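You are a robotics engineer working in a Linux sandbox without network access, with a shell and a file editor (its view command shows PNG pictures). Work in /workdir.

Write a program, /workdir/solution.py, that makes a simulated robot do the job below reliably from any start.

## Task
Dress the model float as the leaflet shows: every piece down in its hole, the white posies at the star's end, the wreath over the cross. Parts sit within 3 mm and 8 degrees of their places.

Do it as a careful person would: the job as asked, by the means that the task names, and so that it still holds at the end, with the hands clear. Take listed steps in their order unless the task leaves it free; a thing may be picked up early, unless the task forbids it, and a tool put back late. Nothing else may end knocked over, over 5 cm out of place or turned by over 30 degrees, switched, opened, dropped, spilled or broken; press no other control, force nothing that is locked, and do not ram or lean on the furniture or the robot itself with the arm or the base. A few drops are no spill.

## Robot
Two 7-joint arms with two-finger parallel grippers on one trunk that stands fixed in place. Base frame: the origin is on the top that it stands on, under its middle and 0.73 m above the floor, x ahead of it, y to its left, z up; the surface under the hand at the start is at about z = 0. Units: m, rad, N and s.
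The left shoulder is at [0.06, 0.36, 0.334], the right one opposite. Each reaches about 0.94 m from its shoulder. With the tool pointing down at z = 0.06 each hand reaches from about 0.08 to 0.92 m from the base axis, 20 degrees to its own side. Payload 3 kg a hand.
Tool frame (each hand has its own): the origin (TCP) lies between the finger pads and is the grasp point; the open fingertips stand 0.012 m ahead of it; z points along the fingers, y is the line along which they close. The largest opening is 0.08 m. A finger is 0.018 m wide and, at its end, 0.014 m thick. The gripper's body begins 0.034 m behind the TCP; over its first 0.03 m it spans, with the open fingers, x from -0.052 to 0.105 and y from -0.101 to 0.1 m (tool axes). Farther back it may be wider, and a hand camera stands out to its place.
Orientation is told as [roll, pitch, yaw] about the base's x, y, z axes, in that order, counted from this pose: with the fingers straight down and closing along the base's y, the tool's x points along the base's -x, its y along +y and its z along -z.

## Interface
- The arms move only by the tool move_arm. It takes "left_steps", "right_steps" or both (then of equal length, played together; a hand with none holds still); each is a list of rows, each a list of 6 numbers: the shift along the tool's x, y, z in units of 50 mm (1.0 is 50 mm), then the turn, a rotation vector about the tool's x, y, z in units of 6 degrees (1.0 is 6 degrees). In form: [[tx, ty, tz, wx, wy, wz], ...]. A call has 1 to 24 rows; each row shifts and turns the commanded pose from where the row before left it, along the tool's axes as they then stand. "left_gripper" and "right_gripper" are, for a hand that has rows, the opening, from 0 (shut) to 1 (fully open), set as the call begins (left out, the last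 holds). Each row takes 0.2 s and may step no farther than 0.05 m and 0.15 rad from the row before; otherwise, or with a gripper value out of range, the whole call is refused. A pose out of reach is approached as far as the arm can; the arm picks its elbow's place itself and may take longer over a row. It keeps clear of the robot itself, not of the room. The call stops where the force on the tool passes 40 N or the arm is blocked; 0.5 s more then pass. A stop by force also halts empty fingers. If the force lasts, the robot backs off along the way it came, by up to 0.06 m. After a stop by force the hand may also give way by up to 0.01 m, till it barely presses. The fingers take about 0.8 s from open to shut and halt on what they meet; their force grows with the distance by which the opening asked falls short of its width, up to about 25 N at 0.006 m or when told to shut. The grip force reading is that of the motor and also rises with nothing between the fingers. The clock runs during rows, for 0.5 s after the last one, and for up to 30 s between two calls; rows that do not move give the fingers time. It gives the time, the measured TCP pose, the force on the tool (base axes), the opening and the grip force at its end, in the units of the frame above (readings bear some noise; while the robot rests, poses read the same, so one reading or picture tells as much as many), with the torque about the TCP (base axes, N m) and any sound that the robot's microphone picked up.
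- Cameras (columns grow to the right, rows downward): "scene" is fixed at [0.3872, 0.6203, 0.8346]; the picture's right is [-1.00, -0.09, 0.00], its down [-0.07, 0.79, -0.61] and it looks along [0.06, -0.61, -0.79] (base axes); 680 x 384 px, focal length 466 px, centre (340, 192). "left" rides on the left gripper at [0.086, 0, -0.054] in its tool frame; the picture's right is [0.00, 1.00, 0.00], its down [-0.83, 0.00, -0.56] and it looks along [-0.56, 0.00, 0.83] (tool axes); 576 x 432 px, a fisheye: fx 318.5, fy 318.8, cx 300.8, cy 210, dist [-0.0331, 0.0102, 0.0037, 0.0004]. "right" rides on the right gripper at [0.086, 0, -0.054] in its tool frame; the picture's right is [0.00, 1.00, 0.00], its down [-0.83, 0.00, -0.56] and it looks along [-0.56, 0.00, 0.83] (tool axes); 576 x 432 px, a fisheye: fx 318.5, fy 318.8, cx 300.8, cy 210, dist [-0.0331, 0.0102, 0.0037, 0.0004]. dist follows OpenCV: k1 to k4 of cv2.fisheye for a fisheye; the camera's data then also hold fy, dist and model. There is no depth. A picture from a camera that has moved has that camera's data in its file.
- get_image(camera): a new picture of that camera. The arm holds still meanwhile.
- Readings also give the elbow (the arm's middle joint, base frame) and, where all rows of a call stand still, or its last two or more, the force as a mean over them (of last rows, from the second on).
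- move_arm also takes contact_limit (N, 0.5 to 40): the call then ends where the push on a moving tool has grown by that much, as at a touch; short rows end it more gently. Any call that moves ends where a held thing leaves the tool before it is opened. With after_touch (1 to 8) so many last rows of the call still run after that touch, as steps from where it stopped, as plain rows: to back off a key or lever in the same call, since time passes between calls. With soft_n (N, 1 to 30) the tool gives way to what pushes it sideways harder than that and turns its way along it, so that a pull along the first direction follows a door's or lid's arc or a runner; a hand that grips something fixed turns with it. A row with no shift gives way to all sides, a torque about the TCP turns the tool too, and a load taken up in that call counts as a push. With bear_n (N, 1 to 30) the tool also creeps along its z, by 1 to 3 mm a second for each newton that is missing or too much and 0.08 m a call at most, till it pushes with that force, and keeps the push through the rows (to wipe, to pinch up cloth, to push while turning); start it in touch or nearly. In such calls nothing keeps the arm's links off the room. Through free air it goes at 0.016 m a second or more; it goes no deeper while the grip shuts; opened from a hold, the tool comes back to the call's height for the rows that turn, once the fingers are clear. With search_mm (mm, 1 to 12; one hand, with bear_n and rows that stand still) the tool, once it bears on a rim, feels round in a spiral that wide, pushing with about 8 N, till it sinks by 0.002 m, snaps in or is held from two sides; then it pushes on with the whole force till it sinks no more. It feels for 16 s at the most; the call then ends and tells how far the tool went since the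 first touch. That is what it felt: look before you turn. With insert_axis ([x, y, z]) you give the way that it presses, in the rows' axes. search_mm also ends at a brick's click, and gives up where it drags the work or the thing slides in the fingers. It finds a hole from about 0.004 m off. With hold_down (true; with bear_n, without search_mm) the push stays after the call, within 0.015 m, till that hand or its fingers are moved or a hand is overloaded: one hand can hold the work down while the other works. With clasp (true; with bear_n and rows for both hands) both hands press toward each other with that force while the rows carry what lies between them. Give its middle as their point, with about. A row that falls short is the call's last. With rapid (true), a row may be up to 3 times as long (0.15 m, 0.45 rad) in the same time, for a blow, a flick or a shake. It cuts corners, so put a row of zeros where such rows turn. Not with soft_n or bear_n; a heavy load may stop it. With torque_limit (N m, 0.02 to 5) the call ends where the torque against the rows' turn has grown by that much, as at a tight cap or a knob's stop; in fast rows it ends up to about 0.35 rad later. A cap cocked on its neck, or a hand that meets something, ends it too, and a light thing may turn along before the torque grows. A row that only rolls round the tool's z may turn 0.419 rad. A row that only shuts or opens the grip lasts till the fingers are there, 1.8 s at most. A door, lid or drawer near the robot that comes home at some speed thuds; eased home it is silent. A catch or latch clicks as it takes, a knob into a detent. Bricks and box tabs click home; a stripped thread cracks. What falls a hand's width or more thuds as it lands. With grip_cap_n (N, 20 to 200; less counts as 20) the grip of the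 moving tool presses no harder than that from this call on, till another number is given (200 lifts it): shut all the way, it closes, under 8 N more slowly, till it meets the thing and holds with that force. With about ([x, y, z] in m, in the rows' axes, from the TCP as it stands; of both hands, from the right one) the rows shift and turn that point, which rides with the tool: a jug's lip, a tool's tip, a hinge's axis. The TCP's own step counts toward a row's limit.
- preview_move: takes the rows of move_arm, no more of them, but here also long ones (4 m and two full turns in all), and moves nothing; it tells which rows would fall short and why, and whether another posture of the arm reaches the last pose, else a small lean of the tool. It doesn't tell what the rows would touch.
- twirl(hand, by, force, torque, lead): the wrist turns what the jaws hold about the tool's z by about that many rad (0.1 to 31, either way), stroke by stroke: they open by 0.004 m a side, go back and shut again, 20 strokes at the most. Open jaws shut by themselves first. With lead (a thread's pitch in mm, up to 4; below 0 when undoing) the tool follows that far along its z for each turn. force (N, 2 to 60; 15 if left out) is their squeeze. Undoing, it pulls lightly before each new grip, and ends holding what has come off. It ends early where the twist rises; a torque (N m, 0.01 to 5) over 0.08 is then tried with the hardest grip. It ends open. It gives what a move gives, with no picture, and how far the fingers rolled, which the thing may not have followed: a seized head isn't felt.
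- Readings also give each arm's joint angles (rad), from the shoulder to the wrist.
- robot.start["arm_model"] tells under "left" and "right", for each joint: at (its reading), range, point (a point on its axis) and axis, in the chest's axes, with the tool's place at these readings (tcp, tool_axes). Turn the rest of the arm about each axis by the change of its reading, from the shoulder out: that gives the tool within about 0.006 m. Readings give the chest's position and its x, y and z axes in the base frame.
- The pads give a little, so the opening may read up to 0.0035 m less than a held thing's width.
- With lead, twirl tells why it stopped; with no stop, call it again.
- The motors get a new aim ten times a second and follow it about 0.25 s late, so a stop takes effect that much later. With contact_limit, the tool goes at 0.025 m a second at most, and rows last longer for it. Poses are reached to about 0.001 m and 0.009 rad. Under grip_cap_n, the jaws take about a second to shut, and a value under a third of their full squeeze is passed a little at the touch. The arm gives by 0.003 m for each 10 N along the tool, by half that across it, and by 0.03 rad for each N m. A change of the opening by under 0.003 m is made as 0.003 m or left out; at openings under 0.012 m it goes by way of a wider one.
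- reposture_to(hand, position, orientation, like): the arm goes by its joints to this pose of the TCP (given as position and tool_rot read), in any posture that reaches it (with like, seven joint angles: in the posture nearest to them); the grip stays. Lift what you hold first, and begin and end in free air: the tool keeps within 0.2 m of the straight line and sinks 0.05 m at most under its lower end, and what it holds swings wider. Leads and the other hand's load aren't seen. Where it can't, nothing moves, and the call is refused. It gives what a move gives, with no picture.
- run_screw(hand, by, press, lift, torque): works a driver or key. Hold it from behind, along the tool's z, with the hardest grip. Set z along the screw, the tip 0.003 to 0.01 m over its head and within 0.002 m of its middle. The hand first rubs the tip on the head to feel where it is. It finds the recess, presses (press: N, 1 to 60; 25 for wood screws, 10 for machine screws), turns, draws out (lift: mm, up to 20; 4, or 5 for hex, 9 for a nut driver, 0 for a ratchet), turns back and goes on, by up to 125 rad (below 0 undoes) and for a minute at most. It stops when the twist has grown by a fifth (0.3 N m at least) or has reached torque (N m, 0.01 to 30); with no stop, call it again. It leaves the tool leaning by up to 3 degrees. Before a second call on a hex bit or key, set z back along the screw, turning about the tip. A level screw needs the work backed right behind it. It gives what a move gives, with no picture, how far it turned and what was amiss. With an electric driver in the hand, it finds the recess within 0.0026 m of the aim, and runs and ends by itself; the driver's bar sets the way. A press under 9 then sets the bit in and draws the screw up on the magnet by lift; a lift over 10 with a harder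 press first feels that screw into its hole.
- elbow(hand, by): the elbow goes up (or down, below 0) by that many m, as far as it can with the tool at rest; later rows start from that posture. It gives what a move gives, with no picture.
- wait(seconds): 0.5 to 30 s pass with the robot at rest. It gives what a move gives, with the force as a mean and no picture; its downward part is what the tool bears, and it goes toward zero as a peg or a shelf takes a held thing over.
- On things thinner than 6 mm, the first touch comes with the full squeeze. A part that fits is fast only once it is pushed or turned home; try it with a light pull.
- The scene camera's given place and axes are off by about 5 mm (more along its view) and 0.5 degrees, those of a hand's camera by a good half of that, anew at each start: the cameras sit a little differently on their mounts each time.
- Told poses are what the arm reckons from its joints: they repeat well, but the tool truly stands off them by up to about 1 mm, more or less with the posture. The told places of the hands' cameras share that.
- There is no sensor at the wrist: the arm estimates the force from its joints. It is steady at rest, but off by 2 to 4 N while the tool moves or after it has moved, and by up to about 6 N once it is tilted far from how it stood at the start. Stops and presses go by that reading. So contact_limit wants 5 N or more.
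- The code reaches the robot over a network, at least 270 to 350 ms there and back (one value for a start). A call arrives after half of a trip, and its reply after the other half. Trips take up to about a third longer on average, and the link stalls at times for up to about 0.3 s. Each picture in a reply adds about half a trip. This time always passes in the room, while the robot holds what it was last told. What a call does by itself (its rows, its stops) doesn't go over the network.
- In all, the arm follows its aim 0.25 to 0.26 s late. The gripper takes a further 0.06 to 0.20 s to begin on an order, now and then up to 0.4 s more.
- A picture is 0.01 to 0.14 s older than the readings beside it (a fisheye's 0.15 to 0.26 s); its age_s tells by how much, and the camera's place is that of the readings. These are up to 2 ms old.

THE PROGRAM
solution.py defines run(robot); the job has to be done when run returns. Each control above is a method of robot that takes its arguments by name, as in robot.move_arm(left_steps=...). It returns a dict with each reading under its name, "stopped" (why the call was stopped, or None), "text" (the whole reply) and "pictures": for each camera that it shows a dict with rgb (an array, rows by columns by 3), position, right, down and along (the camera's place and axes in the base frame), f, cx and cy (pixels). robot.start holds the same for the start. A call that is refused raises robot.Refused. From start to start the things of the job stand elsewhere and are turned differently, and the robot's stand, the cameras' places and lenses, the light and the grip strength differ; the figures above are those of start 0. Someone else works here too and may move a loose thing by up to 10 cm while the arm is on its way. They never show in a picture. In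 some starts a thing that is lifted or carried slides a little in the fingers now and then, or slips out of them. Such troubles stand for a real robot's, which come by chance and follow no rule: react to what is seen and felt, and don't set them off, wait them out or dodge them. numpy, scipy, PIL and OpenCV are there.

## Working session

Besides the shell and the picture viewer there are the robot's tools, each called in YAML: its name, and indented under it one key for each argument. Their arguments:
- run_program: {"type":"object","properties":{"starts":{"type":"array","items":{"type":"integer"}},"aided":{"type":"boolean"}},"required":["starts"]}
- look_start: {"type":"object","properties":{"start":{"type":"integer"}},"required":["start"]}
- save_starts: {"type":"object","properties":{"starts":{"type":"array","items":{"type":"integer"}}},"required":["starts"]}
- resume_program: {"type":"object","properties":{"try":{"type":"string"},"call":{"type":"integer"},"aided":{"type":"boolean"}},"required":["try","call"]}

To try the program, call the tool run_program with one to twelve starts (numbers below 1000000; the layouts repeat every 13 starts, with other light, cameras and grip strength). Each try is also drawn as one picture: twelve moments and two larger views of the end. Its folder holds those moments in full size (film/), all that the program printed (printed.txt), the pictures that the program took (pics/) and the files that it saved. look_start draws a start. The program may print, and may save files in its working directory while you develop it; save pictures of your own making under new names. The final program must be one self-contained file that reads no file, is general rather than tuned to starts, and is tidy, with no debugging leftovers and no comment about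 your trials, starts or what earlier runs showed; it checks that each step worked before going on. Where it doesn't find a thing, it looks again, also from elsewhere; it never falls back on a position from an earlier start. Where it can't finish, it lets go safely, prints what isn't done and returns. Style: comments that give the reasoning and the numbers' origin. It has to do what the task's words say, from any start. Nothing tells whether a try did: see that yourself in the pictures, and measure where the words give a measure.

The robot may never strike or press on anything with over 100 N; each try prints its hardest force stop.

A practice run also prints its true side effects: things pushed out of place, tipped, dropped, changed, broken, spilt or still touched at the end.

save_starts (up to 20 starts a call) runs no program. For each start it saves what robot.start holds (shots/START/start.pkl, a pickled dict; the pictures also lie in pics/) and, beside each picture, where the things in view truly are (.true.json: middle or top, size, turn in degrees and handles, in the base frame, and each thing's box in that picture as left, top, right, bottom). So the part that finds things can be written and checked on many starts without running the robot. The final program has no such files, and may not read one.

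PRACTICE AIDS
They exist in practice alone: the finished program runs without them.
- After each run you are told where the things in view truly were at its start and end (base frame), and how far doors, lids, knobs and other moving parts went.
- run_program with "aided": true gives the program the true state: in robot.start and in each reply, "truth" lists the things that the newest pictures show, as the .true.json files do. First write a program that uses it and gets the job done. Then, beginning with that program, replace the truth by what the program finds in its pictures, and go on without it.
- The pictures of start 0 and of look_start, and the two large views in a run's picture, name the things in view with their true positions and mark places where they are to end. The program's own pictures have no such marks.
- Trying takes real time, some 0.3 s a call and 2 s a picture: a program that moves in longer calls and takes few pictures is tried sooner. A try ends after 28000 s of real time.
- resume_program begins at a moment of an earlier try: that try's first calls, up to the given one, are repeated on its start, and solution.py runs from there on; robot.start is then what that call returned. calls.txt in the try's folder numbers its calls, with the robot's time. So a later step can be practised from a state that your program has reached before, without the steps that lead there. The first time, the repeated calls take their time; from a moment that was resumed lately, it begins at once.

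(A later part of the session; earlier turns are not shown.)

```bash
cd /workdir && cat src/70_job.py
```

```text
# ---------------------------------------------------------------- the job

# The sweep over the table: the spot that a camera looks at, its heading (degrees) and its lean (rad).
# Each part of the table shows in three pictures or more, and the headings differ enough to calibrate by.
SWEEP = {"right": [(0.66, -0.3, 45, 0), (0.7, -0.15, 0, 0.15), (0.55, -0.38, -45, 0),
                   (0.43, 0, -60, 0.1), (0.43, 0, 45, 0), (0.43, 0.02, 110, 0.3)],
         "left": [(0.3, 0.3, 0, 0.1), (0.45, 0.02, 45, 0), (0.43, 0, -45, 0),
                  (0.4, 0.02, -120, 0.2), (0.15, 0.17, -135, 0.25), (0.2, 0.2, -45, 0)]}
# How far a piece may be from where it was gripped (tool axes), and how far from a guess once it has slid.
# The pads hold it far more truly than one picture can tell its distance or its lean.
FIRM = np.array([1 * MM, 0.7 * MM, 0.1 * MM, 1.5 * DEG, 0.2 * DEG, 2 * DEG])
SLID = np.array([2.5 * MM, 0.7 * MM, 2.5 * MM, 1 * DEG, 5 * DEG, 2 * DEG])
THINNEST = 4 * MM  # the least opening that an 8 mm pin can read
DOUBTS = 3     # poor pictures in a row before a load is laid down; one may be due to a ground of its own colour
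PATIENCE = 12  # setbacks in a row before a step is put off
ROUNDS = 2     # times that the steps are gone through
RESCUES = 10   # moves that may be spent on pieces before their turn


class Job:
    def __init__(self, robot):
        readings = dict(robot.start)
        self.arms = left, right = [Arm(robot, side, readings) for side in ("left", "right")]
        left.other, right.other = right, left
        self.scene, self.sure = None, False  # what lies where, and whether that still holds
        self.setbacks, self.tried = 0, []    # since the last success: their number, and the tool poses that the hand came down to
        self.rescues, self.left_lying = 0, []

    # ------------------------------------------------------------ moving and looking

    def travel(self, arm, posture, heights, opening=None):
        """Take the arm to a posture; the fingers move only once they are up."""
        corners = find_path(arm, posture, heights)
        way = list(arm.forward(np.vstack([evenly(corners), posture]))[0])
        by_joints = np.abs(np.diff(corners, axis=0)).max() > 0.5
        if (by_joints or opening and opening > arm.width + 5 * MM) and not arm.is_at(way[0], 4 * MM):
            arm.expect_free(arm.follow([way.pop(0)]))
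        if by_joints:
            for corner in corners[1:]:
                arm.turn_joints(corner)
            way = way[-1:]
        if not arm.is_at(way[-1], 4 * MM) or opening is not None and abs(opening - arm.width) > 2 * MM:
            arm.expect_free(arm.follow(way, opening=opening))

    def park(self, arm, work, heights):
        """Have the arm wait at home while the other works at a pose. Its shoulder isn't turned with the other hand near it."""
        waiting = waiting_postures(arm, work[None])[0]
        if np.abs(waiting - arm.joints)[:6].max() > 0.4:
            if near_foot(arm, arm.other.tool):
                self.travel(arm.other, home(arm.other), heights)
            self.travel(arm, waiting, heights)

    def go(self, arm, goal, heights, opening=None, work=None):
        """Take the tool to the goal, in the posture that suits the pose where it will then work."""
        work = goal if work is None else work
        posture, spare = arm.solve(goal[None], reachable(arm, work[None], heights)[1])
        if spare[0] < 0:
            raise Hitch(f"the {arm.side} hand can't reach its aim")
        self.park(arm.other, work, heights)
        self.travel(arm, posture[0], heights, opening)

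    def look(self, arm, expected=None):
        """A picture, in which the load is measured first: it may have slid."""
        view = arm.look()
        if arm.load:
            self.find_load(arm, view, expected)
        view.robot_parts += [holder.held for holder in self.arms if holder.load]
        return view

    def look_at(self, arm, target, heading, lean=0.45, distance=0.2, heights=None):
        """Take the camera over a target; unless told otherwise, so high that a thing that was moved isn't hit."""
        scenery = None if heights is UNSEEN else self.scene.heights()
        heights, target = heights or self.scene.safe_heights(), np.asarray(target)
        self.go(arm, viewpoint(arm, target, heading, lean, distance, heights, scenery), heights,
                opening=None if arm.load else OPEN)
        return self.look(arm)

    def find_load(self, arm, view, expected):
        load, tool = arm.load, arm.tool
        if arm.width < THINNEST:
            arm.load = None
            raise Trouble(f"the {load.kind} has slipped out of the fingers")
        others = self.scene.around(arm.held, 0)
        best = Fit(load.model, tool @ load.gripped, [view], FIRM, tool, others, spreads=(5, 2.5, 1.5))
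        if best.support < 0.65:
            # It slides between the pads and turns about the line that they close along.
            slides = RANDOM.normal(size=(1500, 6)) * (7 * MM, 0, 11 * MM, 0, 12 * DEG, 0)
            poses = tool @ pose(slides[:, :3], rot(slides[:, 3:])) @ load.gripped
            backdrop = [Backdrop(view, self.scene.table, self.scene.things)]
            guesses = list(poses[np.argsort(-judge(backdrop, load.model, poses, every=2)[0])[:6]])
            guesses += [tool @ between(load.gripped, load.untouched, share) for share in (0, 0.5, 1)]
            guesses += [] if expected is None else [expected]
            slid = max((Fit(load.model, T, [view], SLID, tool, others, spreads=(6, 4, 2.5, 1.5)) for T in guesses),
                       key=lambda fit: fit.support)
            # A piece that hasn't slid may seem up to 3.5 mm off in such a loose fit.
            if slid.support > max(best.support + 0.1, 0.5) and not sits_at(load.kind, slid.T, tool @ load.gripped, 3.5 * MM, 4 * DEG):
                best, load.gripped = slid, inv(tool) @ slid.T
        load.doubts = 0 if best.support > 0.4 else load.doubts + 1
        if best.support > 0.5:  # against a ground of its own colour, a fit is worse than the last one
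            load.T = inv(tool) @ best.T

    # ------------------------------------------------------------ taking stock

    def survey(self):
        """Look over the whole table from above all that can stand on it, then nearer by for what is still missing."""
        sweeps = {arm: [] for arm in self.arms}
        for arm in self.arms:
            if arm.width < THINNEST:
                arm.load = None
        for arm in self.arms:
            shift = RANDOM.uniform(-25, 25) if self.scene else 0  # a second sweep shouldn't miss what the first did
            for x, y, heading, lean in SWEEP[arm.side]:
                with contextlib.suppress(Hitch):
                    sweeps[arm].append(self.look_at(arm, (x, y, 0), (heading + shift) * DEG, lean, 0.39, UNSEEN))
            if len(sweeps[arm]) < 4:
                raise Trouble(f"the {arm.side} camera couldn't look over the table")
        views = [view for arm in self.arms for view in sweeps[arm]]
        untuned = [arm for arm in self.arms[::-1] if not arm.calibrated]
        for arm in untuned:
            arm.mount[:], arm.white[:] = np.eye(4), table_colour(sweeps[arm])
        scene = Scene(views, self.arms)
        for arm in untuned:
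            calibrate(scene.float, sweeps[arm], arm.mount)
        scene.fit(scene.float, views, spreads=(6, 4, 2, 1))
        backdrops = scene.take_stock(views, self.scene)
        self.scene = scene
        for arm in untuned:
            self.tune(arm, sweeps[arm])
        for piece in list(scene.loose):  # from far off, one end of a lying piece may be taken for the other
            if piece in scene.loose and not scene.holder_of(piece):
                with contextlib.suppress(Trouble):
                    self.find_again(piece)
        for place in scene.hiding_places(backdrops) if scene.lacks() else []:
            if scene.lacks():
                with contextlib.suppress(Hitch):
                    self.search(place)
        self.sure = True

    def tune(self, arm, far_views):
        """Near views of the float tell a camera's shift on its mount from its turn; far ones alone can't."""
        scene, facing_in = self.scene, -arm.sign * 45 * DEG
        views = [self.look_at(arm, spot(scene.float.T, (0, 0, 0.09)), facing_in + turn * DEG, lean, 0.19, scene.heights())
                 for turn, lean in ((-90, 0.5), (0, 0.3), (90, 0.5))]
        calibrate(scene.float, far_views + views, arm.mount, scene.but(scene.float))
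        for view in views:
            scene.confirm([view])
        arm.calibrated = True

    def search(self, place, hunches=()):
        """Look at a place from three sides, with the arm that is half stretched there, and find what lies there anew."""
        scene, views = self.scene, []
        arm = min(self.arms, key=lambda arm: abs(np.linalg.norm((place - arm.points[0])[:2]) - 0.45) + bool(arm.load))
        out = place - arm.points[0]
        for turn in np.array([-80, 0, 80]) + RANDOM.uniform(-25, 25):
            with contextlib.suppress(Hitch):
                views.append(self.look_at(arm, place, np.arctan2(out[1], out[0]) + turn * DEG, 0.35, 0.26))
        if len(views) < 2:
            raise Hitch(f"the {arm.side} camera can't be brought over that spot")
        scene.confirm(views)
        lying = [piece for piece in scene.loose if not scene.holder_of(piece) and np.linalg.norm((piece.centre - place)[:2]) < 0.05]
        scene.loose = [piece for piece in scene.loose if piece not in lying]
        scene.find_pieces([Backdrop(view, scene.table, scene.things) for view in views], [*hunches, *lying])

    def find_again(self, piece):
        """Find a piece whose pose is in doubt; one that was let go of or pushed may have rolled on."""
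        scene = self.scene
        scene.loose.remove(piece)
        missing = scene.missing(piece.kind)
        for _ in range(2):
            with contextlib.suppress(Hitch):
                self.search(piece.centre, [Thing(piece.kind, piece.model, piece.T, FREE)])
            if scene.missing(piece.kind) < missing:
                return
        raise Trouble(f"the {piece.kind} isn't where it was")

    def measure(self, piece, views):
        """Find the piece and what stands near it as this hand's camera sees them."""
        scene = self.scene
        scene.confirm(views[-1:])
        for other in scene.loose:
            if other is not piece and np.linalg.norm(other.centre - piece.centre) < 0.16:
                fit = Fit(other.model, other.T, views, other.slack / 2, others=scene.around(other))
                if fit.count > 25 and fit.support > 0.55 and (other.slack is FLAT or len(views) > 2):
                    other.T = fit.T
        fit = scene.fit(piece, views[-1:] if piece.slack is FLAT else views, spreads=(6, 4, 2, 1.5))
        if fit.support < 0.35:
            raise Trouble(f"the {piece.kind} isn't where it was")

    def inspect(self):
        """Whether every piece shows in its place, seen from the float's four sides. Those that don't are struck out."""
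        scene, views = self.scene, []
        for arm in self.arms:
            for turn in (0, 90):
                views.append(self.look_at(arm, spot(scene.float.T, (0, 0, 0.12)), -arm.sign * (45 + turn) * DEG, 0.6, 0.3))
        scene.confirm(views)
        for place, piece in list(scene.seated.items()):
            fit = Fit(piece.model, piece.T, views, FREE / 2, others=scene.around(piece), spreads=(4, 2, 1.5))
            # A piece in its hole can't be 3 mm off, but such a fit may be; one that isn't in stands 12 mm high.
            if fit.count > 30 and (fit.support < 0.35 or not sits_at(piece.kind, fit.T, piece.T, 4 * MM)):
                del scene.seated[place]
        return len(scene.seated) == len(PLACES)

    # ------------------------------------------------------------ taking a piece

    def best_first(self, moves):
        """Picks or pushes by their merit; those like one that led nowhere come later."""
        def merit(move):
            return move.merit - sum(0.5 + 2 * (angle(T[:3, 0], move.tool[:3, 0]) < 15 * DEG) for T in self.tried
                                    if np.linalg.norm((T - move.tool)[:3, 3]) < 0.02)
        return sorted(moves, key=merit, reverse=True)

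    def choose_pick(self, pieces, places, arms):
        """The best way to take one of the pieces that leads on to one of the places; else one to lay it down by."""
        scene, spare, seen = self.scene, [], set()
        for grips in (square_grips, askew_grips):
            picks = self.best_first([pick for piece in pieces for pick in list_picks(piece, scene.but(piece), arms, grips)])
            for pick in picks if places else []:
                load = pick.load
                like = (pick.arm, pick.site, *np.round(load.T[:3, 2], 1), round(load.T[2, 3] / (3 * MM)),
                        *np.round(load.T[:3, 0] * bool(TURNS[load.kind]), 1))
                if like not in seen and len(seen) < 40:
                    seen.add(like)
                    if (pick.site.role == "head" and self.choose_place(pick.arm, load, places)
                            or pick.site.role == "foot" and plan_handover(pick.arm, load, scene.safe_heights())):
                        return pick
            spare += picks
            if any(pick.margin > 3 * MM for pick in spare):
                break
        for pick in spare:  # only a hand that stands across the piece by 40 degrees can lean far enough to lay it flat
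            pick.merit += 4 * min(angle(pick.tool[:3, 2], -pick.piece.T[:3, 2]), 45 * DEG)
        return next(iter(self.best_first(spare)), None)

    def choose_push(self, piece, arms):
        if self.scene.holder_of(piece) and piece.kind != "wreath":  # its pin holds it
            return None
        return next(iter(self.best_first(list_pushes(piece, self.scene.but(piece), arms, self.scene.table))), None)

    def choose_clearing(self, piece):
        """A pick or a push that takes a neighbour out of the hand's way to the piece."""
        scene = self.scene
        fixed, neighbours = [*scene.fixtures, *scene.seated.values()], [other for other in scene.loose if other is not piece]
        picks = [pick for grips in (square_grips, askew_grips) for pick in list_picks(piece, fixed, self.arms, grips)]
        crowds = sorted((in_the_way(pick, neighbours) for pick in self.best_first(picks)[:60]), key=len)
        for other in dict.fromkeys(other for crowd in crowds for other in crowd):
            if move := self.choose_pick([other], [], self.arms) or self.choose_push(other, self.arms):
                return move
        return None

    def choose_rescue(self, places):
        """A pick or a push for a piece so near the float that what goes in before it would hem it in."""
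        scene = self.scene
        for piece in scene.loose if self.rescues < RESCUES else []:
            if piece not in self.left_lying and FLOAT.distance(spot(inv(scene.float.T), piece.centre)) < 0.12:
                step = next(place.step for place in PLACES if place.kind == piece.kind)
                by_then = scene.fixtures + [scene.piece_at(place) for place in PLACES if place.step <= step]
                if not any(pick.margin >= 3 * MM for pick in list_picks(piece, by_then, self.arms)):
                    own = [place for place in places if place.kind == piece.kind]
                    if move := self.choose_pick([piece], own, self.arms) or self.choose_push(piece, self.arms):
                        self.rescues += 1
                        return move
                self.left_lying.append(piece)
        return None

    def hover(self, move, choose):
        """Measure a piece from near by, choose the move anew and bring the hand over its start. Gives that move, or None."""
        arm, piece, scene = move.arm, move.piece, self.scene
        self.tried.append(move.tool)
        # One view places a piece that rests on a known level; a leaning one needs views from several sides.
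        views = [self.look_at(arm, piece.centre, heading_of(move.tool) + turn * DEG)
                 for turn in ((0,) if piece.slack is FLAT else (-70, 70, 0))]
        self.measure(piece, views)
        for _ in range(3):
            self.tried.pop()
            if not (move := choose()):
                raise Hitch(f"seen from near by, the {piece.kind} can't be got at")
            self.tried.append(move.tool)
            self.go(arm, clear_above(move.start, None, scene.heights(), 0.03), scene.heights(), move.opening, move.tool)
            before, point = piece.T, spot(inv(piece.T), move.tool[:3, 3])
            views.append(self.look(arm))
            self.measure(piece, views)
            shift = spot(piece.T - before, point)
            if np.linalg.norm(shift) < 2 * MM:
                break
        move.tool = shifted(move.tool, shift)
        return move

    def take(self, pick, places):
        arm, piece = pick.arm, pick.piece
        pick = self.hover(pick, lambda: self.choose_pick([piece], places, [arm]))
        if not arm.feel_to([pick.start, pick.tool]):
            arm.withdraw(ahead(arm.tool, -0.01))
            raise Trouble(f"the hand met something on its way to the {piece.kind}")
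        self.close_on(arm, piece, pick.site, pick.opening, anyhow=self.setbacks and not self.scene.holder_of(piece))
        self.scene.loose.remove(piece)
        arm.withdraw(raised(arm.tool, 0.03))
        self.look(arm)

    def close_on(self, arm, piece, site, opening, anyhow=False):
        """Grip the piece. With `anyhow`, a grip on a thinner part than planned will do to lay it down by."""
        arm.grip(0)
        # The pads give by up to 3.5 mm; a piece that is gripped askew may turn square only once it is lifted.
        as_planned = site.width - 6 * MM < arm.width
        if not (as_planned or anyhow and arm.width > THINNEST) or arm.width > max(site.width + 5 * MM, opening - 4 * MM):
            arm.grip(opening)
            arm.withdraw(ahead(arm.tool, -RUN_IN))
            raise Trouble(f"the fingers didn't close on the {piece.kind} as they should")
        arm.load = Load(piece, arm.tool, site, opening)
        if not as_planned:
            arm.load.tries = []

    def push(self, push):
        arm, piece = push.arm, push.piece
        push = self.hover(push, lambda: self.choose_push(piece, [arm]))
        if not arm.feel_to([push.tool]):
            arm.withdraw(raised(arm.tool, 0.02))
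            raise Trouble(f"the hand met something on its way down to the {piece.kind}")
        arm.feel_to([shifted(push.tool, push.stroke)])
        piece.T = shifted(piece.T, (arm.tool - push.tool)[:3, 3] * (1, 1, 0))
        back = shifted(arm.tool, -4 * MM * unit(push.stroke))
        arm.follow([back, raised(back, 0.03)], step=0.006, preview=False)
        self.find_again(piece)

    def lay_down(self, arm):
        scene, load = self.scene, arm.load
        tool = plan_rest(arm, load, scene.things, scene.table)
        scene.confirm([self.look_at(arm, spot(tool @ load.T, load.model.centre), heading_of(tool))])
        tool = plan_rest(arm, load, scene.things, scene.table)  # it may have slid on the way
        self.go(arm, clear_above(tool, load, scene.heights(), 0.02), scene.heights(), work=tool)
        arm.feel_to([tool])
        piece, arm.load = arm.held, None
        scene.loose.append(piece)
        arm.grip(max(load.opening, arm.width + 2 * FINGER_GAP))
        arm.withdraw(raised(arm.tool, 0.04))
        self.find_again(piece)

    def hand_over(self, giver, give, take):
        """The other hand takes the piece by its head, from where its own camera sees it."""
        taker, load, site, heights = giver.other, giver.load, SITES[giver.load.kind][0], self.scene.safe_heights()
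        planned, grip = load.T, inv(give @ load.T) @ take
        self.go(giver, give, heights)
        self.look(giver)
        if not sits_at(load.kind, load.T, planned, 2.5 * MM):
            return  # it has slid, so the meeting is planned anew
        piece, views = giver.held, []
        self.travel(taker, taker.solve(ahead(piece.T @ grip, -0.09)[None], taker.solve(take[None])[0])[0][0], heights, site.opening)
        try:
            for back in (0.035, 0):
                views.append(taker.look())
                fit = Fit(piece.model, giver.held.T, views, np.array([2.5 * MM] * 3 + [0.7 * DEG] * 3), spreads=(6, 4, 2, 1.5))
                if fit.support < 0.35:
                    raise Hitch(f"the {load.kind} isn't where the {giver.side} hand should hold it")
                piece.T = fit.T if TURNS[load.kind] else turned_like(fit.T, piece.T, 0)
                if not taker.feel_to([ahead(piece.T @ grip, -back)]):
                    raise Hitch("the hands met")
            self.close_on(taker, piece, site, site.opening)
        except Trouble:
            taker.withdraw(ahead(take, -0.1), step=0.02)
            self.look(giver)
            raise
        giver.load = None
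        giver.grip(load.opening + 4 * MM)
        giver.withdraw(ahead(giver.tool, -0.08), step=0.02)
        self.look(taker)

    # ------------------------------------------------------------ putting it in

    def choose_place(self, arm, load, places):
        """The first of the places that the load can be put into, and the tool's pose for that."""
        scene = self.scene
        for place in places:
            if place.kind == load.kind:
                goal = scene.goal(place)
                tool = plan_place(arm, load, goal, spot_map(scene.things, goal[:3, 3]), scene.heights())
                if tool is not None:
                    return place, tool
        return None

    def measure_goal(self, place, view):
        """Where the piece is to end as this camera sees it; what carries it stands a little loose in its own hole."""
        scene = self.scene
        scene.confirm([view])
        if not place.on:
            return scene.goal(place)
        carrier = scene.seated[place.on]
        fit = Fit(carrier.model, carrier.T, [view], PLAY, carrier.T, scene.around(carrier), spreads=(4, 2, 1.5))
        return (fit.T if fit.support > 0.4 else carrier.T) @ inv(place.on.T) @ place.T

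    def seat(self, arm, place, tool):
        scene, load = self.scene, arm.load
        scene.confirm([self.look_at(arm, scene.goal(place)[:3, 3], heading_of(tool))])
        if not (choice := self.choose_place(arm, load, [place])):
            return
        goal, tool = scene.goal(place), choice[1]
        near = spot_map(scene.things, goal[:3, 3])
        depth = -near.room(carry(goal, load.model.cloud), MM).min()  # how far it has to go in
        self.go(arm, clear_above(tool, load, scene.heights(), depth + 0.02), scene.heights(), work=tool)
        for lift in (depth + 4 * MM, -2 * MM):
            goal = turned_like(self.measure_goal(place, self.look(arm)), arm.held.T, TURNS[load.kind])
            tool = goal @ flat_pose(0, 0, 0, load.tries[0] * DEG) @ inv(load.T)
            if load.doubts >= DOUBTS or not clearance(near, raised(tool, 6 * MM)[None], load.opening)[0]:
                return  # it has slid, so the way in is planned anew
            arm.feel_to([raised(tool, max(depth + 4 * MM, arm.tool[2, 3] - tool[2, 3])), raised(tool, lift)], step=0.02 if lift > 0 else 0.004)
        if arm.tool[2, 3] - tool[2, 3] > 5 * MM:  # on the rim it would stand 12 mm high
            arm.feel_for_hole()
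        self.look(arm, expected=goal)
        load.tries.pop(0)
        # With its pin half way in, it drops home by itself; the spiral may have left it leaning in the pads.
        miss = inv(goal) @ arm.held.T
        if miss[2, 3] > 6.5 * MM or np.linalg.norm(miss[:2, 3]) > 8 * MM or miss[2, 2] < np.cos(15 * DEG):
            arm.withdraw(raised(arm.tool, depth + 0.02))
            raise Hitch(f"the {load.kind} doesn't go into its place")
        self.let_go(arm, goal, near)
        scene.seat(place)

    def let_go(self, arm, goal, near):
        """Open as wide as there is room for, centre the fingers on the piece so that neither hooks it, and lift them off."""
        load, arm.load = arm.load, None
        piece = inv(arm.tool) @ goal
        centred = arm.tool @ pose(spot(piece, UP * inv(piece)[2, 3]) * (0, 1, 0))
        openings = np.minimum(load.opening + np.array([0, 5, 10]) * MM, OPEN)
        roomy = clearance(near, np.array([raised(centred, 2 * MM)] * 3), openings) >= 3 * MM
        arm.grip(openings[roomy].max(initial=load.opening))
        arm.follow([centred, raised(centred, 0.05)], 0.0125, preview=False)
        if self.scene.shows(load.kind, goal, self.look(arm)):
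            return
        arm.grip(0)
        if arm.width < THINNEST:
            raise Trouble(f"the {load.kind} didn't stay in its place")
        arm.load = load
        self.look(arm)
        raise Hitch(f"the {load.kind} has clung to a finger")

    # ------------------------------------------------------------ the whole

    def due(self, step):
        """The step's open places that can be filled; after three setbacks another one comes first."""
        seated = self.scene.seated
        places = [place for place in PLACES if place.step == step and place not in seated and (not place.on or place.on in seated)]
        turn = self.setbacks // 3 % max(len(places), 1)
        return places[turn:] + places[:turn]

    def advance(self, places):
        """Do the next thing toward filling one of the places."""
        scene = self.scene
        if arm := next((arm for arm in self.arms if arm.load), None):
            wanted = arm.load.doubts < DOUBTS and arm.load.tries and any(place.kind == arm.load.kind for place in places)
            if wanted and (choice := self.choose_place(arm, arm.load, places)):
                self.seat(arm, *choice)
            elif wanted and (meetings := plan_handover(arm, arm.load, scene.safe_heights())):
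                self.hand_over(arm, *meetings[RANDOM.integers(len(meetings)) if self.setbacks else 0])
            else:
                self.lay_down(arm)
            return
        pieces = [piece for piece in scene.loose if any(piece.kind == place.kind for place in places)]
        if not pieces:
            self.setbacks += 3  # three surveys that don't show it are enough
            raise Trouble(f"no {places[0].kind} is to be seen")
        move = self.choose_rescue(places) or self.choose_pick(pieces, places, self.arms)
        if isinstance(move, Pick) and move.margin < 3 * MM and self.setbacks % 2:  # so tight a pick may be what failed
            move = self.choose_push(move.piece, self.arms) or move
        for piece in pieces:
            move = move or self.choose_push(piece, self.arms) or self.choose_clearing(piece)
        if isinstance(move, Pick):
            self.take(move, places if move.piece in pieces else [])
        elif move:
            self.push(move)
        else:
            self.search(pieces[0].centre)
            raise Hitch(f"the {pieces[0].kind} can't be got at")

    def fill(self, step):
        """Fill the places of one step of the leaflet. After a trouble, and after every fourth hitch, the table is surveyed anew."""
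        self.setbacks, self.tried, moves = 0, [], 0
        while self.setbacks < PATIENCE and moves < 3 * PATIENCE:
            try:
                if not self.sure:
                    self.survey()
                if not (places := self.due(step)):
                    return
                self.advance(places)
                moves += 1
                if len(self.due(step)) < len(places):
                    self.setbacks, self.tried, moves = 0, [], 0
            except (Trouble, ValueError) as trouble:  # the latter is a fit that had nothing to go by
                print(f"Setback: {trouble}.")
                self.setbacks += 1
                self.sure = self.sure and isinstance(trouble, Hitch) and self.setbacks % 4 > 0

    def run(self):
        for _ in range(ROUNDS):
            for step in sorted({place.step for place in PLACES}):
                self.fill(step)
            with contextlib.suppress(Trouble):
                if self.scene and self.inspect():
                    break
            self.sure = False
        for arm in self.arms:
            with contextlib.suppress(Trouble):
                if arm.load:
                    self.lay_down(arm)
            with contextlib.suppress(Trouble):
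                self.park(arm, arm.other.tool, UNSEEN)
        left_open = [place.kind for place in PLACES if not self.scene or place not in self.scene.seated]
        print("Not in place: " + ", ".join(left_open) + "." if left_open else "The float is dressed.")


def run(robot):
    Job(robot).run()
```

```bash
cd /workdir && cat src/60_plans.py
```

```text
# ---------------------------------------------------------------- paths

def forearm_is_clear(arm, q, heights, margin=0.01):
    """For n postures: whether the forearm keeps off the things on the table."""
    return heights.room(arm.balls(q)[:, :7], LINK + margin).min(1) > LINK + margin - 0.01


def keeps_off_stand(arm, q):
    hand = carry(arm.forward(q)[0], ROUGH_HAND[ROUGH_HAND[:, 2] < -0.1])
    return (KEEP_OUT_MAP.room(arm.balls(q)[:, :7], LINK - 0.015).min(1) > 0.04) & (KEEP_OUT_MAP.room(hand, 0).min(1) > 0)


def arm_is_clear(arm, q, heights):
    return forearm_is_clear(arm, q, heights) & keeps_off_stand(arm, q)


def bulk(load):
    """Points on the hand and on what it holds, in the tool frame."""
    return ROUGH_HAND if load is None else np.vstack([ROUGH_HAND, carry(load.T, load.model.cloud[::5])])


def gap_between(arm, q, other_q):
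    """For n postures of both arms: the least distance between them and what they hold, roughly."""
    tools, others = arm.forward(q)[0], arm.other.forward(other_q)[0]
    mine, theirs = arm.balls(q), arm.other.balls(other_q)
    gaps = [np.linalg.norm(mine[:, :, None] - theirs[:, None], axis=-1).min((1, 2)) - 2 * LINK]
    for own, balls, hand, load in ((tools, mine, others, arm.load), (others, theirs, tools, arm.other.load)):
        gaps.append(OPEN_HAND.distance(carry(inv(hand), balls)).min(1) - LINK)
        if np.linalg.norm((own - hand)[:, :3, 3], axis=1).min() < 0.4:
            gaps.append(OPEN_HAND.distance(carry(inv(hand) @ own, bulk(load)[::2])).min(1))
    return np.min(gaps, axis=0)


def evenly(corners):
    """Postures at most 0.1 rad apart from each corner to the next."""
    return np.vstack([corners[0], *(np.linspace(a, b, int(np.abs(b - a).max() / 0.1) + 2)[1:] for a, b in zip(corners, corners[1:]))])


def find_path(arm, posture, heights):
    """The corners of the way across to a posture, at the lowest safe height; it is reached straight up and left straight down."""
    ends, points, other = np.array([arm.joints, posture]), bulk(arm.load), arm.other.joints[None]
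    tools = np.array([arm.tool, arm.forward(ends)[0][1]])
    levels = tools[:, 2, 3].min() + np.array([0, 0.03, 0.06, 0.1, 0.14, 0.18, 0.23, 0.28, 0.34, 0.42])

    def lifted(T, q):
        return arm.solve(shifted(T, np.outer(np.maximum(levels - T[..., 2, 3], 0), UP)), q)

    (ups, spare_up), (downs, spare_down) = lifted(tools[0], ends[0]), lifted(tools[1], ends[1])
    middles, spare_middle = lifted(arm.forward((ups + downs) / 2)[0], (ups + downs) / 2)
    fair = np.flatnonzero((spare_up > 0) & (spare_down > 0))
    # If the even way is barred, one that swings out through the arm's home may be free, or one whose sag is lifted.
    ways = [[ups[k], downs[k]] for k in fair]
    ways += [[ups[k], np.r_[home(arm)[:6], (ups[k, 6] + downs[k, 6]) / 2], downs[k]] for k in fair]
    ways += [[ups[k], middles[k], downs[k]] for k in fair if spare_middle[k] > 0]
    best, best_gap = None, -np.inf
    for corners in ways:
        q = evenly(corners)
        swept = carry(arm.forward(q)[0], points)
        # The arm lags by a quarter second, which cuts 2 cm off the corners.
        if heights.room(swept, 0.025).min() > 0.015 and forearm_is_clear(arm, evenly([*corners, posture]), heights).all():
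            # The robot guards against meeting itself, but may then refuse; so of the ways, the one with most room is taken.
            gap = gap_between(arm, evenly([ends[0], *corners, posture]), other).min()
            gap -= 0.1 * (KEEP_OUT_MAP.room(swept, 0).min() < 0 or not keeps_off_stand(arm, q).all())
            if gap > best_gap + 0.005:
                best, best_gap = corners, gap
            if gap > min(0.05, gap_between(arm, ends, other).min() - 0.005):
                break
    if best is None:
        raise Hitch(f"the {arm.side} arm has no free way")
    return best


def home(arm):
    """The posture in which an arm waits: drawn in, high on its own side and out of the other's way."""
    return np.array([arm.turn_toward(arm.points[0] + (0.9, 0.42 * arm.sign, 0)), -0.6, 0, 2.5, 0, 1.25, arm.REST[6]])


def near_foot(arm, tools):
    return np.linalg.norm(tools[..., :2, 3] - arm.points[0, :2], axis=-1) < 0.3


def waiting_postures(arm, tools):
    """The postures at home while the other hand is at these poses.

    Near this arm's foot, its wide shoulder is turned out of the way, and the third joint undoes the first one's
    turn. The upper arm keeps some lean: upright, the two joints would line up and the robot couldn't tell them apart.
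    """
    turn = np.clip(arm.turn_toward(tools[:, :3, 3]) - home(arm)[0], -2.6, 2.6)
    tucked = np.outer(turn, (1, 0, -1, 0, 0, 0, 0)) + np.outer(np.cos(turn), (0, 0, 0, 0.3, 0, 0, 0)) + (0, 0.3, 0, -0.6, 0, 0, 0)
    return home(arm) + tucked * near_foot(arm, tools)[:, None]


def reachable(arm, tools, heights):
    """How far the joints stay from their ends, at the poses and 8 cm above them (below 0: the arm can't be there), and the postures."""
    spares, postures = np.full(len(tools), -np.inf), np.zeros((len(tools), 7))
    waiting, open_ = waiting_postures(arm.other, tools), np.arange(len(tools))
    for swivel in (0, -0.7, 0.7, 2.2):
        q, spare = arm.solve(tools[open_], q if swivel > 1 else None, swivel)
        above, spare_above = arm.solve(raised(tools[open_], 0.08), q)
        spare = np.where(np.abs(q[:, 2]) < 1.3, np.minimum(spare, spare_above), -1)  # beyond, the shoulder has flipped over
        # The robot's guard wants a few centimetres round the other arm and the trunk's post: 6 cm counts as 0.4 rad, which is plenty.
        post = np.linalg.norm(arm.balls(q)[..., :2], axis=2).min(1) - LINK + 0.015
        room = 0.04 + 6 * np.minimum(gap_between(arm, q, waiting[open_]), post)
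        room = np.where(forearm_is_clear(arm, q, heights, 0.035), room, np.minimum(room, 0.18))
        room = np.where(arm_is_clear(arm, q, heights) & forearm_is_clear(arm, above, heights), room, -1)
        worth = np.minimum(spare, room) - 0.035 * min(abs(swivel), 1.5)
        better = worth > spares[open_]
        spares[open_[better]], postures[open_[better]] = worth[better], q[better]
        # Laying the elbow over may win room; far over it is laid only to take the forearm past the post.
        cramped = (spare > 0) & (room < np.minimum(spare, 0.3)) & ((swivel != 0.7) | (post < 0.045))
        open_, q = open_[cramped], q[cramped]
        if not len(open_):
            break
    return spares, postures


def heading_of(tool):
    """The way that the hand's camera faces."""
    return np.arctan2(-tool[0, 1], tool[1, 1])


def viewpoint(arm, target, heading, lean, distance, heights, scenery=None):
    """A tool pose from which the camera looks at the target, as near to the wish as the arm and the things allow."""
    turn, tilt = np.mgrid[-np.pi:np.pi:24j, -0.6:0.6:5j].reshape(2, -1)
    turn -= turn[np.abs(turn).argmin()]
    looking_down = np.array([[0, 1, 0], [1, 0, 0], [0, 0, -1]])
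    axes = rot(np.outer(heading + turn, UP)) @ rot(np.outer(lean + tilt, (0, -1, 0))) @ looking_down
    reach = np.full(len(turn), float(distance))
    for _ in range(4):
        tools = pose(target - axes[:, :, 2] * reach[:, None], axes) @ inv(CAMERA)
        short = 0.017 - heights.room(carry(tools, bulk(arm.load)), 0.025).min(1)
        reach += np.clip(short + MM, 0, 0.2) / -axes[:, 2, 2]
    spare, q = reachable(arm, tools, heights)
    merit = -np.abs(turn) - 5 * tilt ** 2 - 8 * reach + 2 * np.minimum(spare, 0.4)
    if scenery:
        sight = target - axes[:, None, :, 2] * np.arange(0.05, 0.25, 0.01)[:, None]
        merit -= 3 * (np.minimum(scenery.room(sight, 0), KEEP_OUT_MAP.room(sight, 0)).min(1) < 0)
    good = (spare > 0.12) & (short < 0) & (KEEP_OUT_MAP.room(carry(tools, bulk(arm.load)), 0.02).min(1) > 0)
    if not good.any():
        raise Hitch(f"the {arm.side} camera can't be brought over that spot")
    return tools[np.argmax(np.where(good, merit, -np.inf))]


def clear_above(tool, load, heights, least):
    """The pose raised by so much at least, and till the hand and its load are over all that is near."""
    return raised(tool, max(least, 0.017 - heights.room(carry(tool, bulk(load)), 0.025).min()))


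# ---------------------------------------------------------------- grips

FINGER_GAP = 3.5 * MM  # on each side of a piece; its place is known to a millimetre or so


class Site:
    """A place for the pads: the TCP's height on the piece's axis, the width there, and the way the fingers close.

    `across` is "x" or "y" of the piece, "round" for any way round the axis, or "z" for end to end.
    The mound has 16 "facets"; held by the ridges between them, it would roll in the pads.
    """

    def __init__(self, role, height, width, across):
        self.role, self.height, self.width, self.across = role, height * MM, width * MM, across
        self.opening = min(self.width + 2 * FINGER_GAP, OPEN)


# A piece can be pushed home by its "head". From its "foot" the other hand can take its head.
# Held by any other site, it can at least be laid down where there is more room.
SITES = {
    "mound": [Site("head", 14, 54, "facets"), Site("head", 21.5, 53, "facets"), Site("foot", -14, 17.6, "x"), Site("foot", -14, 17.6, "y")],
    "knocker": [Site("head", 23, 12, "y"), Site("foot", -2, 42, "x"), Site("other", 8.5, 41, "z")],
    "candlestick": [Site("head", 31, 18, "round"), Site("foot", 1.5, 23.5, "round"), Site("foot", -4, 23.5, "round"),
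                    Site("other", 14, 52, "z")],
    "white posy": [Site("head", 45, 29, "round"), Site("foot", 17, 22.5, "round"), Site("other", 24, 72, "z")],
    "lantern": [Site("head", 50, 28, "round"), Site("foot", 23, 24, "round"), Site("foot", 1.5, 23.5, "round")],
    "taper": [Site("head", 34, 12, "round"), Site("foot", 0, 12, "round")],
    # The lip of the cross's finial, at 111 mm, must lie on the pads' faces: on their edge it hooks.
    "cross": [Site("head", 109.5, 13, "x"), Site("head", 100, 12, "y"), Site("foot", 15, 12, "x")],
    "wreath": [Site("head", 14, 40, "round")],
}
SITES["pink posy"] = SITES["white posy"]
PITCHES = {"head": [0] + [s * p for p in range(10, 51, 10) for s in (-1, 1)],
           "foot": [s * p for p in range(60, 181, 15) for s in (-1, 1)], "other": [0]}
RUN_IN = 0.025  # the last stretch to a piece goes along the fingers
SHALLOWEST = 9 * MM  # the fingertips have to pass a round piece's axis by 3 mm, or they squeeze it out


def grips_at(kind, site, turn_step, pitches):
    """Tool poses in the piece's frame. At pitch 0 the fingers point along the axis, from the head to the pin."""
    if site.across == "z":
        frames = [rot(UP * a) @ rot((s * np.pi / 2, 0, 0)) for a in np.arange(0, 360, turn_step) * DEG for s in (-1, 1)]
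        pitches = [0]
    else:
        turns = {"round": np.arange(0, 360, turn_step), "facets": np.arange(11.25, 360, 22.5), "y": (0, 180), "x": (90, 270)}[site.across]
        frames = [rot(UP * a * DEG) @ FINGERS_DOWN for a in turns]
    pitched = pose((0, 0, site.height), np.array(frames)[None] @ rot(np.outer(pitches, (0, DEG, 0)))[:, None])
    # The piece must not touch the palm, nor the fingers while they stand open.
    hand = Model(gripper_solids(site.opening), spacing=None)
    fits = hand.distance(carry(inv(pitched[:, 0]), MODELS[kind].cloud)).min(1) > 1.5 * MM
    return pitched[fits].reshape(-1, 4, 4)


def ahead(T, by):
    """The pose moved along the fingers."""
    return T @ pose(np.multiply.outer(by, UP))


def plan_handover(giver, load, heights):
    """Poses for both hands at which the other one can take the load by its head."""
    taker = giver.other
    site = SITES[load.kind][0]
    grips = load.T @ grips_at(load.kind, site, 15, [0, -12, 12])
    hand = Model(gripper_solids(load.opening), spacing=None)
    points = np.vstack([fingers(site.opening, 4), BODY[::4]])
    gaps = np.min([hand.distance(carry(ahead(grips, -back), points)).min(1) for back in (0, 0.03, 0.06)], axis=0)
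    grips = grips[gaps >= min(gaps.max(), 6 * MM) - 0.1 * MM]
    if gaps.max() < 3 * MM:
        return []
    # Draw places between the arms, with the piece's head leaning to the taker. The lower the better, in case it drops.
    n = 1200
    lean = rot(UP * (taker.sign * np.pi / 2 + RANDOM.uniform(-1.6, 1.6, (n, 1)))) @ rot(np.outer(RANDOM.uniform(0, 1.7, n), (0, 1, 0)))
    pieces = pose(RANDOM.uniform((0.34, -0.16, 0.15), (0.6, 0.16, 0.36), (n, 3)), lean @ rot(UP * RANDOM.uniform(-np.pi, np.pi, (n, 1))))
    gives = pieces @ inv(load.T)
    gives = gives[(gives[:, 2, 2] < 0.1) & (gives[:, 1, 2] * taker.sign > 0.2)]
    gives = np.repeat(gives, 4, axis=0)
    takes = gives @ grips[RANDOM.integers(len(grips), size=len(gives))]
    low = np.minimum(heights.room(carry(gives, bulk(load)), 0.025).min(1), heights.room(carry(takes, ROUGH_HAND), 0.025).min(1))
    gives, takes = gives[low > 0.03], takes[low > 0.03]
    if not len(gives):
        return []
    (q_give, spare_give), (q_take, spare_take) = giver.solve(gives), taker.solve(takes)
    spare = np.min([spare_give, spare_take, giver.solve(ahead(gives, -0.08), q_give)[1],
                    taker.solve(ahead(takes, -0.1), q_take)[1]], axis=0)
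    links = np.linalg.norm(giver.balls(q_give)[:, :, None] - taker.balls(q_take)[:, None], axis=-1).min((1, 2))
    good = (spare > 0.15) & (links > 2 * LINK + 0.05) & arm_is_clear(giver, q_give, heights) & arm_is_clear(taker, q_take, heights)
    strain = ((q_give - giver.REST) ** 2 + (q_take - taker.REST) ** 2) @ (giver.PULL + 0.03)
    merit = np.minimum(spare, 0.5) - 0.2 * strain - 2 * takes[:, 2, 3]
    return [(gives[k], takes[k]) for k in np.argsort(-merit) if good[k]][:6]


def plan_place(arm, load, goal, near, wide):
    """The best tool pose that puts the load at the goal or turned alike, or None. `near` is a fine map of that spot.

    A piece drops its last millimetres by itself if the fingertips touch down first. One that is
    already in the fingers gets more leeway, lest a millimetre of error undo the plan it was taken by.
    """
    count, taken = TURNS[load.kind] or 36, load is arm.load
    tools = goal @ pose((0, 0, 0), rot(np.outer(np.arange(count) * 2 * np.pi / count, UP))) @ inv(load.T)
    if tools[0, 2, 2] > -np.cos((62 if taken else 56) * DEG):
        return None
    margin = clearance(near, raised(tools, (4.5 if taken else 2) * MM), load.opening)
    spare, q = reachable(arm, tools, wide)
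    merit = 200 * np.minimum(margin, 6 * MM) + 2 * np.minimum(spare, 0.5) - 0.2 * np.abs(q[:, 6] - arm.joints[6])
    good = (margin >= (1 if taken else 2) * MM) & (spare > (0.08 if taken else 0.14))
    return tools[np.argmax(np.where(good, merit, -np.inf))] if good.any() else None


def squareness(site, piece_axes, tool_axes):
    """The direction in the piece that the fingers should close along, of those that the site allows the nearest."""
    closing = tool_axes[..., :, 1]
    axis = piece_axes[:, "xyz".find(site.across)]  # "round" and "facets" give the last, z
    along = (closing @ axis)[..., None]
    return unit(along * axis if site.across in "xyz" else closing - along * axis)


def askew_grips(piece, site, heights):
    """Tool poses and openings that fit into corners where the hand can't line up with the piece.

    The fingers close up to 42 degrees off square, and the piece turns square as they shut. Each row of
    numbers is the hand's lean and heading, the grip's shift along the piece, and how much less deep it is.
    """
    cloud = carry(piece.T, piece.model.cloud)

    def grips(rows):
        tools = ahead(pose(carry(piece.T, np.outer(site.height + rows[:, 3], UP)), leaning(rows)), -rows[:, 4])
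        x, y, z = np.abs(carry(inv(tools), cloud) + (0, 0, 0.1)).T
        passed = (x < 11.5 * MM) & (z < 0.114)
        openings = 2 * ((y * passed).max(0) + FINGER_GAP)
        skew = angle(squareness(site, piece.T[:3, :3], tools[:, :3, :3]), tools[:, :3, 1])
        return tools, openings, skew, (skew < 42 * DEG) & (openings < OPEN) & ~((z < 0.068) & (x < 56 * MM)).any(0)

    def merit_of(rows):
        tools, openings, skew, fits = grips(rows)
        merit = -3 * skew - np.hypot(rows[:, 0], rows[:, 1]) - 60 * np.abs(rows[:, 3]) - 80 * rows[:, 4]
        body, tips = carry(tools[fits], BODY[::3]), carry(tools[fits], fingers(openings[fits], 4))
        body = np.concatenate([body, body[:, ::2] - RUN_IN * tools[fits, None, :3, 2]], 1)
        for margin, weight in ((3 * MM, 3), (4.5 * MM, 1)):
            short = np.hstack([margin + MM - heights.room(body, margin), 1.8 * MM - heights.room(tips, margin)])
            merit[fits] -= weight * np.sqrt(np.clip(short / (5 * MM), 0, 1).sum(1))
        return np.where(fits, merit, -np.inf)

    slide, shallow = 0 if site.across == "z" else 5 * MM, 12 * MM if site.across in "xy" else SHALLOWEST
    tools, openings, _, fits = grips(best_of(merit_of, (-0.8, -0.8, -4, -slide, 0), (0.8, 0.8, 4, slide, shallow))[0])
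    return tools[fits], openings[fits]


def square_grips(piece, site, heights):
    """Tool poses and openings for all the grips that line up with the piece."""
    roll = 0 if TURNS[piece.kind] else np.arctan2(piece.T[2, 1], piece.T[2, 0])  # so that one of them closes level
    tools = piece.T @ flat_pose(0, 0, 0, roll) @ grips_at(piece.kind, site, 7.5, PITCHES[site.role])
    tools = tools[tools[:, 2, 2] < -0.5]
    # A low piece is taken a little above its axis, so that the fingertips stay off what it lies on.
    short = 1.6 * MM - heights.room(carry(tools, fingers(site.opening, 3)), 0).min(1, initial=1)
    tools = ahead(tools, np.maximum(short, 0) / tools[:, 2, 2])[short < SHALLOWEST]
    return tools, np.full(len(tools), site.opening)


class Load(Thing):
    """A piece in the fingers, posed in the tool frame: as it was gripped, and as it was last seen."""

    def __init__(self, piece, tool, site, opening):
        super().__init__(piece.kind, piece.model, inv(tool) @ piece.T)
        # The pads turn it square and centre it.
        self.untouched, middle = self.T, spot(self.T, UP * site.height)
        square = swing(squareness(site, self.T[:3, :3], np.eye(3)), np.eye(3)[1])
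        self.T = self.gripped = pose(middle * (1, 0, 1), square) @ shifted(self.T, -middle)
        self.opening, self.doubts = opening, 0  # the latter counts the pictures in a row that didn't show it well
        # The turns (degrees) at which it is yet to be tried in its hole. The mound's peg is hidden, and goes in within 4 degrees.
        self.tries = [0, 5, -5, 11, -11, 22, -22] if site.across == "facets" else [0, 0, 0]


class Pick:
    """A way to take a piece: with which arm, at which site, tool pose and opening, and how good a way it is."""

    def __init__(self, piece, arm, site, tool, opening, margin, merit):
        self.piece, self.arm, self.site, self.tool = piece, arm, site, tool
        self.opening, self.margin, self.merit = opening, margin, merit

    @property
    def start(self):
        return ahead(self.tool, -RUN_IN)

    @property
    def load(self):
        return Load(self.piece, self.tool, self.site, self.opening)


def list_picks(piece, others, arms, grips=square_grips):
    """All ways to take the piece that keep clear of the others."""
    without, within = spot_map(others, piece.centre), Heights([piece], piece.centre, 0.1, MM)
    wide, picks = table_map(others), []
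    for rank, site in enumerate(SITES[piece.kind]):
        tools, openings = grips(piece, site, without)
        before = ahead(tools, -RUN_IN)
        margin = np.minimum(clearance(without, tools, openings), clearance(without, before, openings))
        good = (margin >= 2 * MM) & (tools[:, 2, 2] < -np.cos(51 * DEG))
        good &= within.room(carry(before, fingers(openings, 3)), MM).min(1, initial=1) > 0
        # An upright hand is the easiest to place with, and its camera should look down rather than along.
        skew = angle(squareness(site, piece.T[:3, :3], tools[:, :3, :3]), tools[:, :3, 1])
        shallow = np.maximum(spot(inv(tools) @ piece.T, UP * site.height)[:, 2] - 3 * MM, 0)
        merit = (300 * np.minimum(margin, 4.5 * MM) + 50 * margin - 2.5 * angle(tools[:, :3, 2], -UP) + 0.5 * tools[:, 2, 0]
                 - 6 * skew - 150 * shallow - 0.3 * rank - {"head": 0, "foot": 2, "other": 4}[site.role])
        best = np.argsort(np.where(good, -merit, np.inf))[:min(good.sum(), 200)]
        for arm in arms if len(best) else []:
            spare, q = reachable(arm, tools[best], wide)
            ease = 2 * np.minimum(spare, 0.4) - 0.1 * np.abs(q[:, 6] - arm.joints[6]) + arm.sign * piece.centre[1]
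            picks += [Pick(piece, arm, site, tools[k], openings[k], margin[k], merit[k] + ease[i])
                      for i, k in enumerate(best) if spare[i] > 0.12]
    return picks


# ---------------------------------------------------------------- making room

def in_the_way(pick, pieces):
    """Those of the pieces that the hand would meet."""
    tools = np.array([pick.tool, pick.start])
    hand = carry(tools, np.vstack([BODY, fingers(pick.opening)])).reshape(-1, 3)
    return [piece for piece in pieces if np.linalg.norm((piece.centre - pick.piece.centre)[:2]) < 0.2
            and Heights([piece], piece.centre, 0.09, 2 * MM).room(hand, 4 * MM).min() < MM]


def roominess(heights, table, points, level):
    """How much space these places leave for the fingers (6 cm is enough), the palm (13 cm), the forearm at the post (19 cm), and to the table's edge."""
    heights = heights.at_least(KEEP_OUT_MAP.map)
    return (2 * np.minimum(heights.apart(points, level + 0.008), 0.06) + np.minimum(heights.apart(points, level + 0.045), 0.13)
            + np.minimum(np.linalg.norm(points[..., :2], axis=-1), 0.19)
            + 3 * np.minimum(table.inside_by(points), 0.07) + 0.3 * np.minimum(table.inside_by(points), 0.2))


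def plan_rest(arm, load, things, table):
    """A tool pose that lays the load on an open part of the table, as flat as the hand can lean for."""
    rows = RANDOM.uniform((-0.8, -0.8, -np.pi), (0.8, 0.8, np.pi), (3000, 3))
    tools, lean = pose((0, 0, 0), leaning(rows)), np.hypot(rows[:, 0], rows[:, 1])
    lowest = np.minimum(carry(tools @ load.T, load.model.corners)[..., 2].min(1) - 0.5 * MM,
                        carry(tools, np.vstack([fingers(load.opening, 9), BODY[::9]]))[..., 2].min(1) - 3 * MM)
    centres = spot(tools @ load.T, load.model.centre)
    tools = shifted(tools, -np.c_[centres[:, :2], lowest])
    tools = tools[np.argsort(centres[:, 2] - lowest + 0.004 * lean + (lean > 50 * DEG))[:100]]
    wide, spots = table_map(things), np.mgrid[0.05:0.9:0.02, -0.7:0.7:0.02, 0:1].reshape(3, -1).T
    merit = (roominess(wide, table, spots, 0) - 0.05 * np.linalg.norm(spots - arm.tool[:3, 3], axis=1)
             - 0.5 * np.maximum(np.abs(np.linalg.norm((spots - arm.points[0])[:, :2], axis=1) - 0.5) - 0.17, 0))
    for _ in range(8):
        place = spots[merit.argmax()]
        there = shifted(tools, place)
        near = spot_map(things, place)
        spare = reachable(arm, there, wide)[0] * (near.room(carry(there @ load.T, load.model.cloud), 0.01).min(1) > 0)
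        good = np.flatnonzero((spare > 0.2) & (clearance(near, there, load.opening) >= 2 * MM))
        if len(good):
            return there[good[0]]
        merit[np.linalg.norm(spots - place, axis=1) < 0.06] = -np.inf
    raise Hitch(f"there is no room to lay the {load.kind} down")


class Push:
    """A way to shove a piece with a fingertip: the hand comes down at the tool pose and moves by the stroke."""

    def __init__(self, piece, arm, tool, opening, stroke, merit):
        self.piece, self.arm, self.tool, self.opening, self.stroke, self.merit = piece, arm, tool, opening, stroke, merit

    @property
    def start(self):
        return self.tool


def list_strokes(piece, others, near, table):
    """Level shifts that are open to the piece, each with the room that it wins; the best first."""
    axis, cloud = piece.T[:3, 2], carry(piece.T, piece.model.cloud)
    turns = np.arange(48) * 7.5 * DEG + np.arctan2(axis[1], axis[0])
    strokes = np.stack([np.cos(turns), np.sin(turns), 0 * turns], 1)[:, None] * np.arange(1, 10)[:, None] * 0.01
    # Shrunk by 3 mm, a wall doesn't bar the way of a piece that slides along it.
    sunk = min(near.room(cloud, -3 * MM).min(), 0) - 3 * MM
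    free = np.cumprod(near.room(cloud + strokes[:, :, None], -3 * MM).min(2) > sunk, axis=1) > 0
    points = carry(piece.T, np.outer([site.height for site in SITES[piece.kind][:2]], UP))
    wide, level = table_map(others), cloud[:, 2].min()
    won = (roominess(wide, table, points + strokes[:, :, None], level) - roominess(wide, table, points, level)).mean(2)
    if not TURNS[piece.kind] and abs(axis[2]) < 0.5:  # pushed from the side, a round piece rolls on and on
        won *= np.where(np.abs(np.sin(turns - turns[0])) < 0.3, 1, 0.3)[:, None]
    won = np.where(free, won - 0.1 * np.linalg.norm(strokes, axis=2), 0)
    return [(strokes[k, won[k].argmax()], won[k].max()) for k in np.argsort(-won.max(1)) if won[k].max() > 0.025]


def list_pushes(piece, others, arms, table):
    """Ways to shove the piece to where there is more room.

    The hand comes down as far as it can. Each row of numbers is its lean and heading, its
    opening, and where one fingertip stands: along the stroke and across it, from the piece's middle.
    """
    without, within = spot_map(others, piece.centre), Heights([piece], piece.centre, 0.24, MM)
    wide, pushes = table_map(others), []
    for stroke, won in list_strokes(piece, others, without, table)[:10]:
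        for share in (1, 0.75, 0.5):  # it should end where the piece can be taken
            moved = Thing(piece.kind, piece.model, shifted(piece.T, share * stroke))
            if any(pick.margin >= 3 * MM for pick in list_picks(moved, others, [arms[0], arms[0].other])):
                stroke, won = share * stroke, won + 0.05
                break
        way, side = unit(stroke), np.cross(UP, unit(stroke))
        passed, soon = without.along(stroke).at_least(within.map), within.along(way * 9 * MM)

        def hands(rows, every):
            openings = np.where(rows[:, 3] > 0.012, rows[:, 3], 0)
            tools = pose(piece.centre + rows[:, 4:] @ [way, side], leaning(rows))
            tools = shifted(tools, -tools[:, :3, 1] * (openings[:, None] / 2 + 7 * MM) - tools[:, :3, 2] * 12 * MM)
            tips = carry(tools, fingers(openings, every))
            lift = np.outer(-np.minimum(passed.room(carry(tools, BODY[::every]), 3 * MM).min(1) - 3 * MM,
                                        passed.room(tips, 3 * MM).min(1) - 1.5 * MM), UP)
            tips += lift[:, None]
            bite = -soon.room(tips, 0)
            touch = bite > 0
            off_line = np.abs((((tips - piece.centre) @ side) * touch).sum(1)) / np.maximum(touch.sum(1), 1)
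            merit = np.minimum(bite.max(1), 10 * MM) - 0.5 * off_line - 0.003 * np.hypot(rows[:, 0], rows[:, 1])
            return shifted(tools, lift), openings, merit - 0.2 * np.maximum(np.abs(rows[:, 5]) - 0.01, 0)

        rows = best_of(lambda rows: hands(rows, 3)[2], (-0.7, -0.7, -4, -0.02, -piece.model.radius - 0.02, -0.02),
                       (0.7, 0.7, 4, 0.06, piece.model.radius, 0.02))[0]
        tools, openings, merit = hands(rows, 1)
        good = np.flatnonzero(merit > 2 * MM)
        for arm in arms if len(good) else []:
            spare = np.minimum(reachable(arm, tools[good], wide)[0], reachable(arm, shifted(tools[good], stroke), wide)[0])
            pushes += [Push(piece, arm, tools[k], openings[k], stroke, 300 * merit[k] + 20 * won) for k in good[spare > 0.12]]
        if len(pushes) > 40:
            break
    return pushes
```

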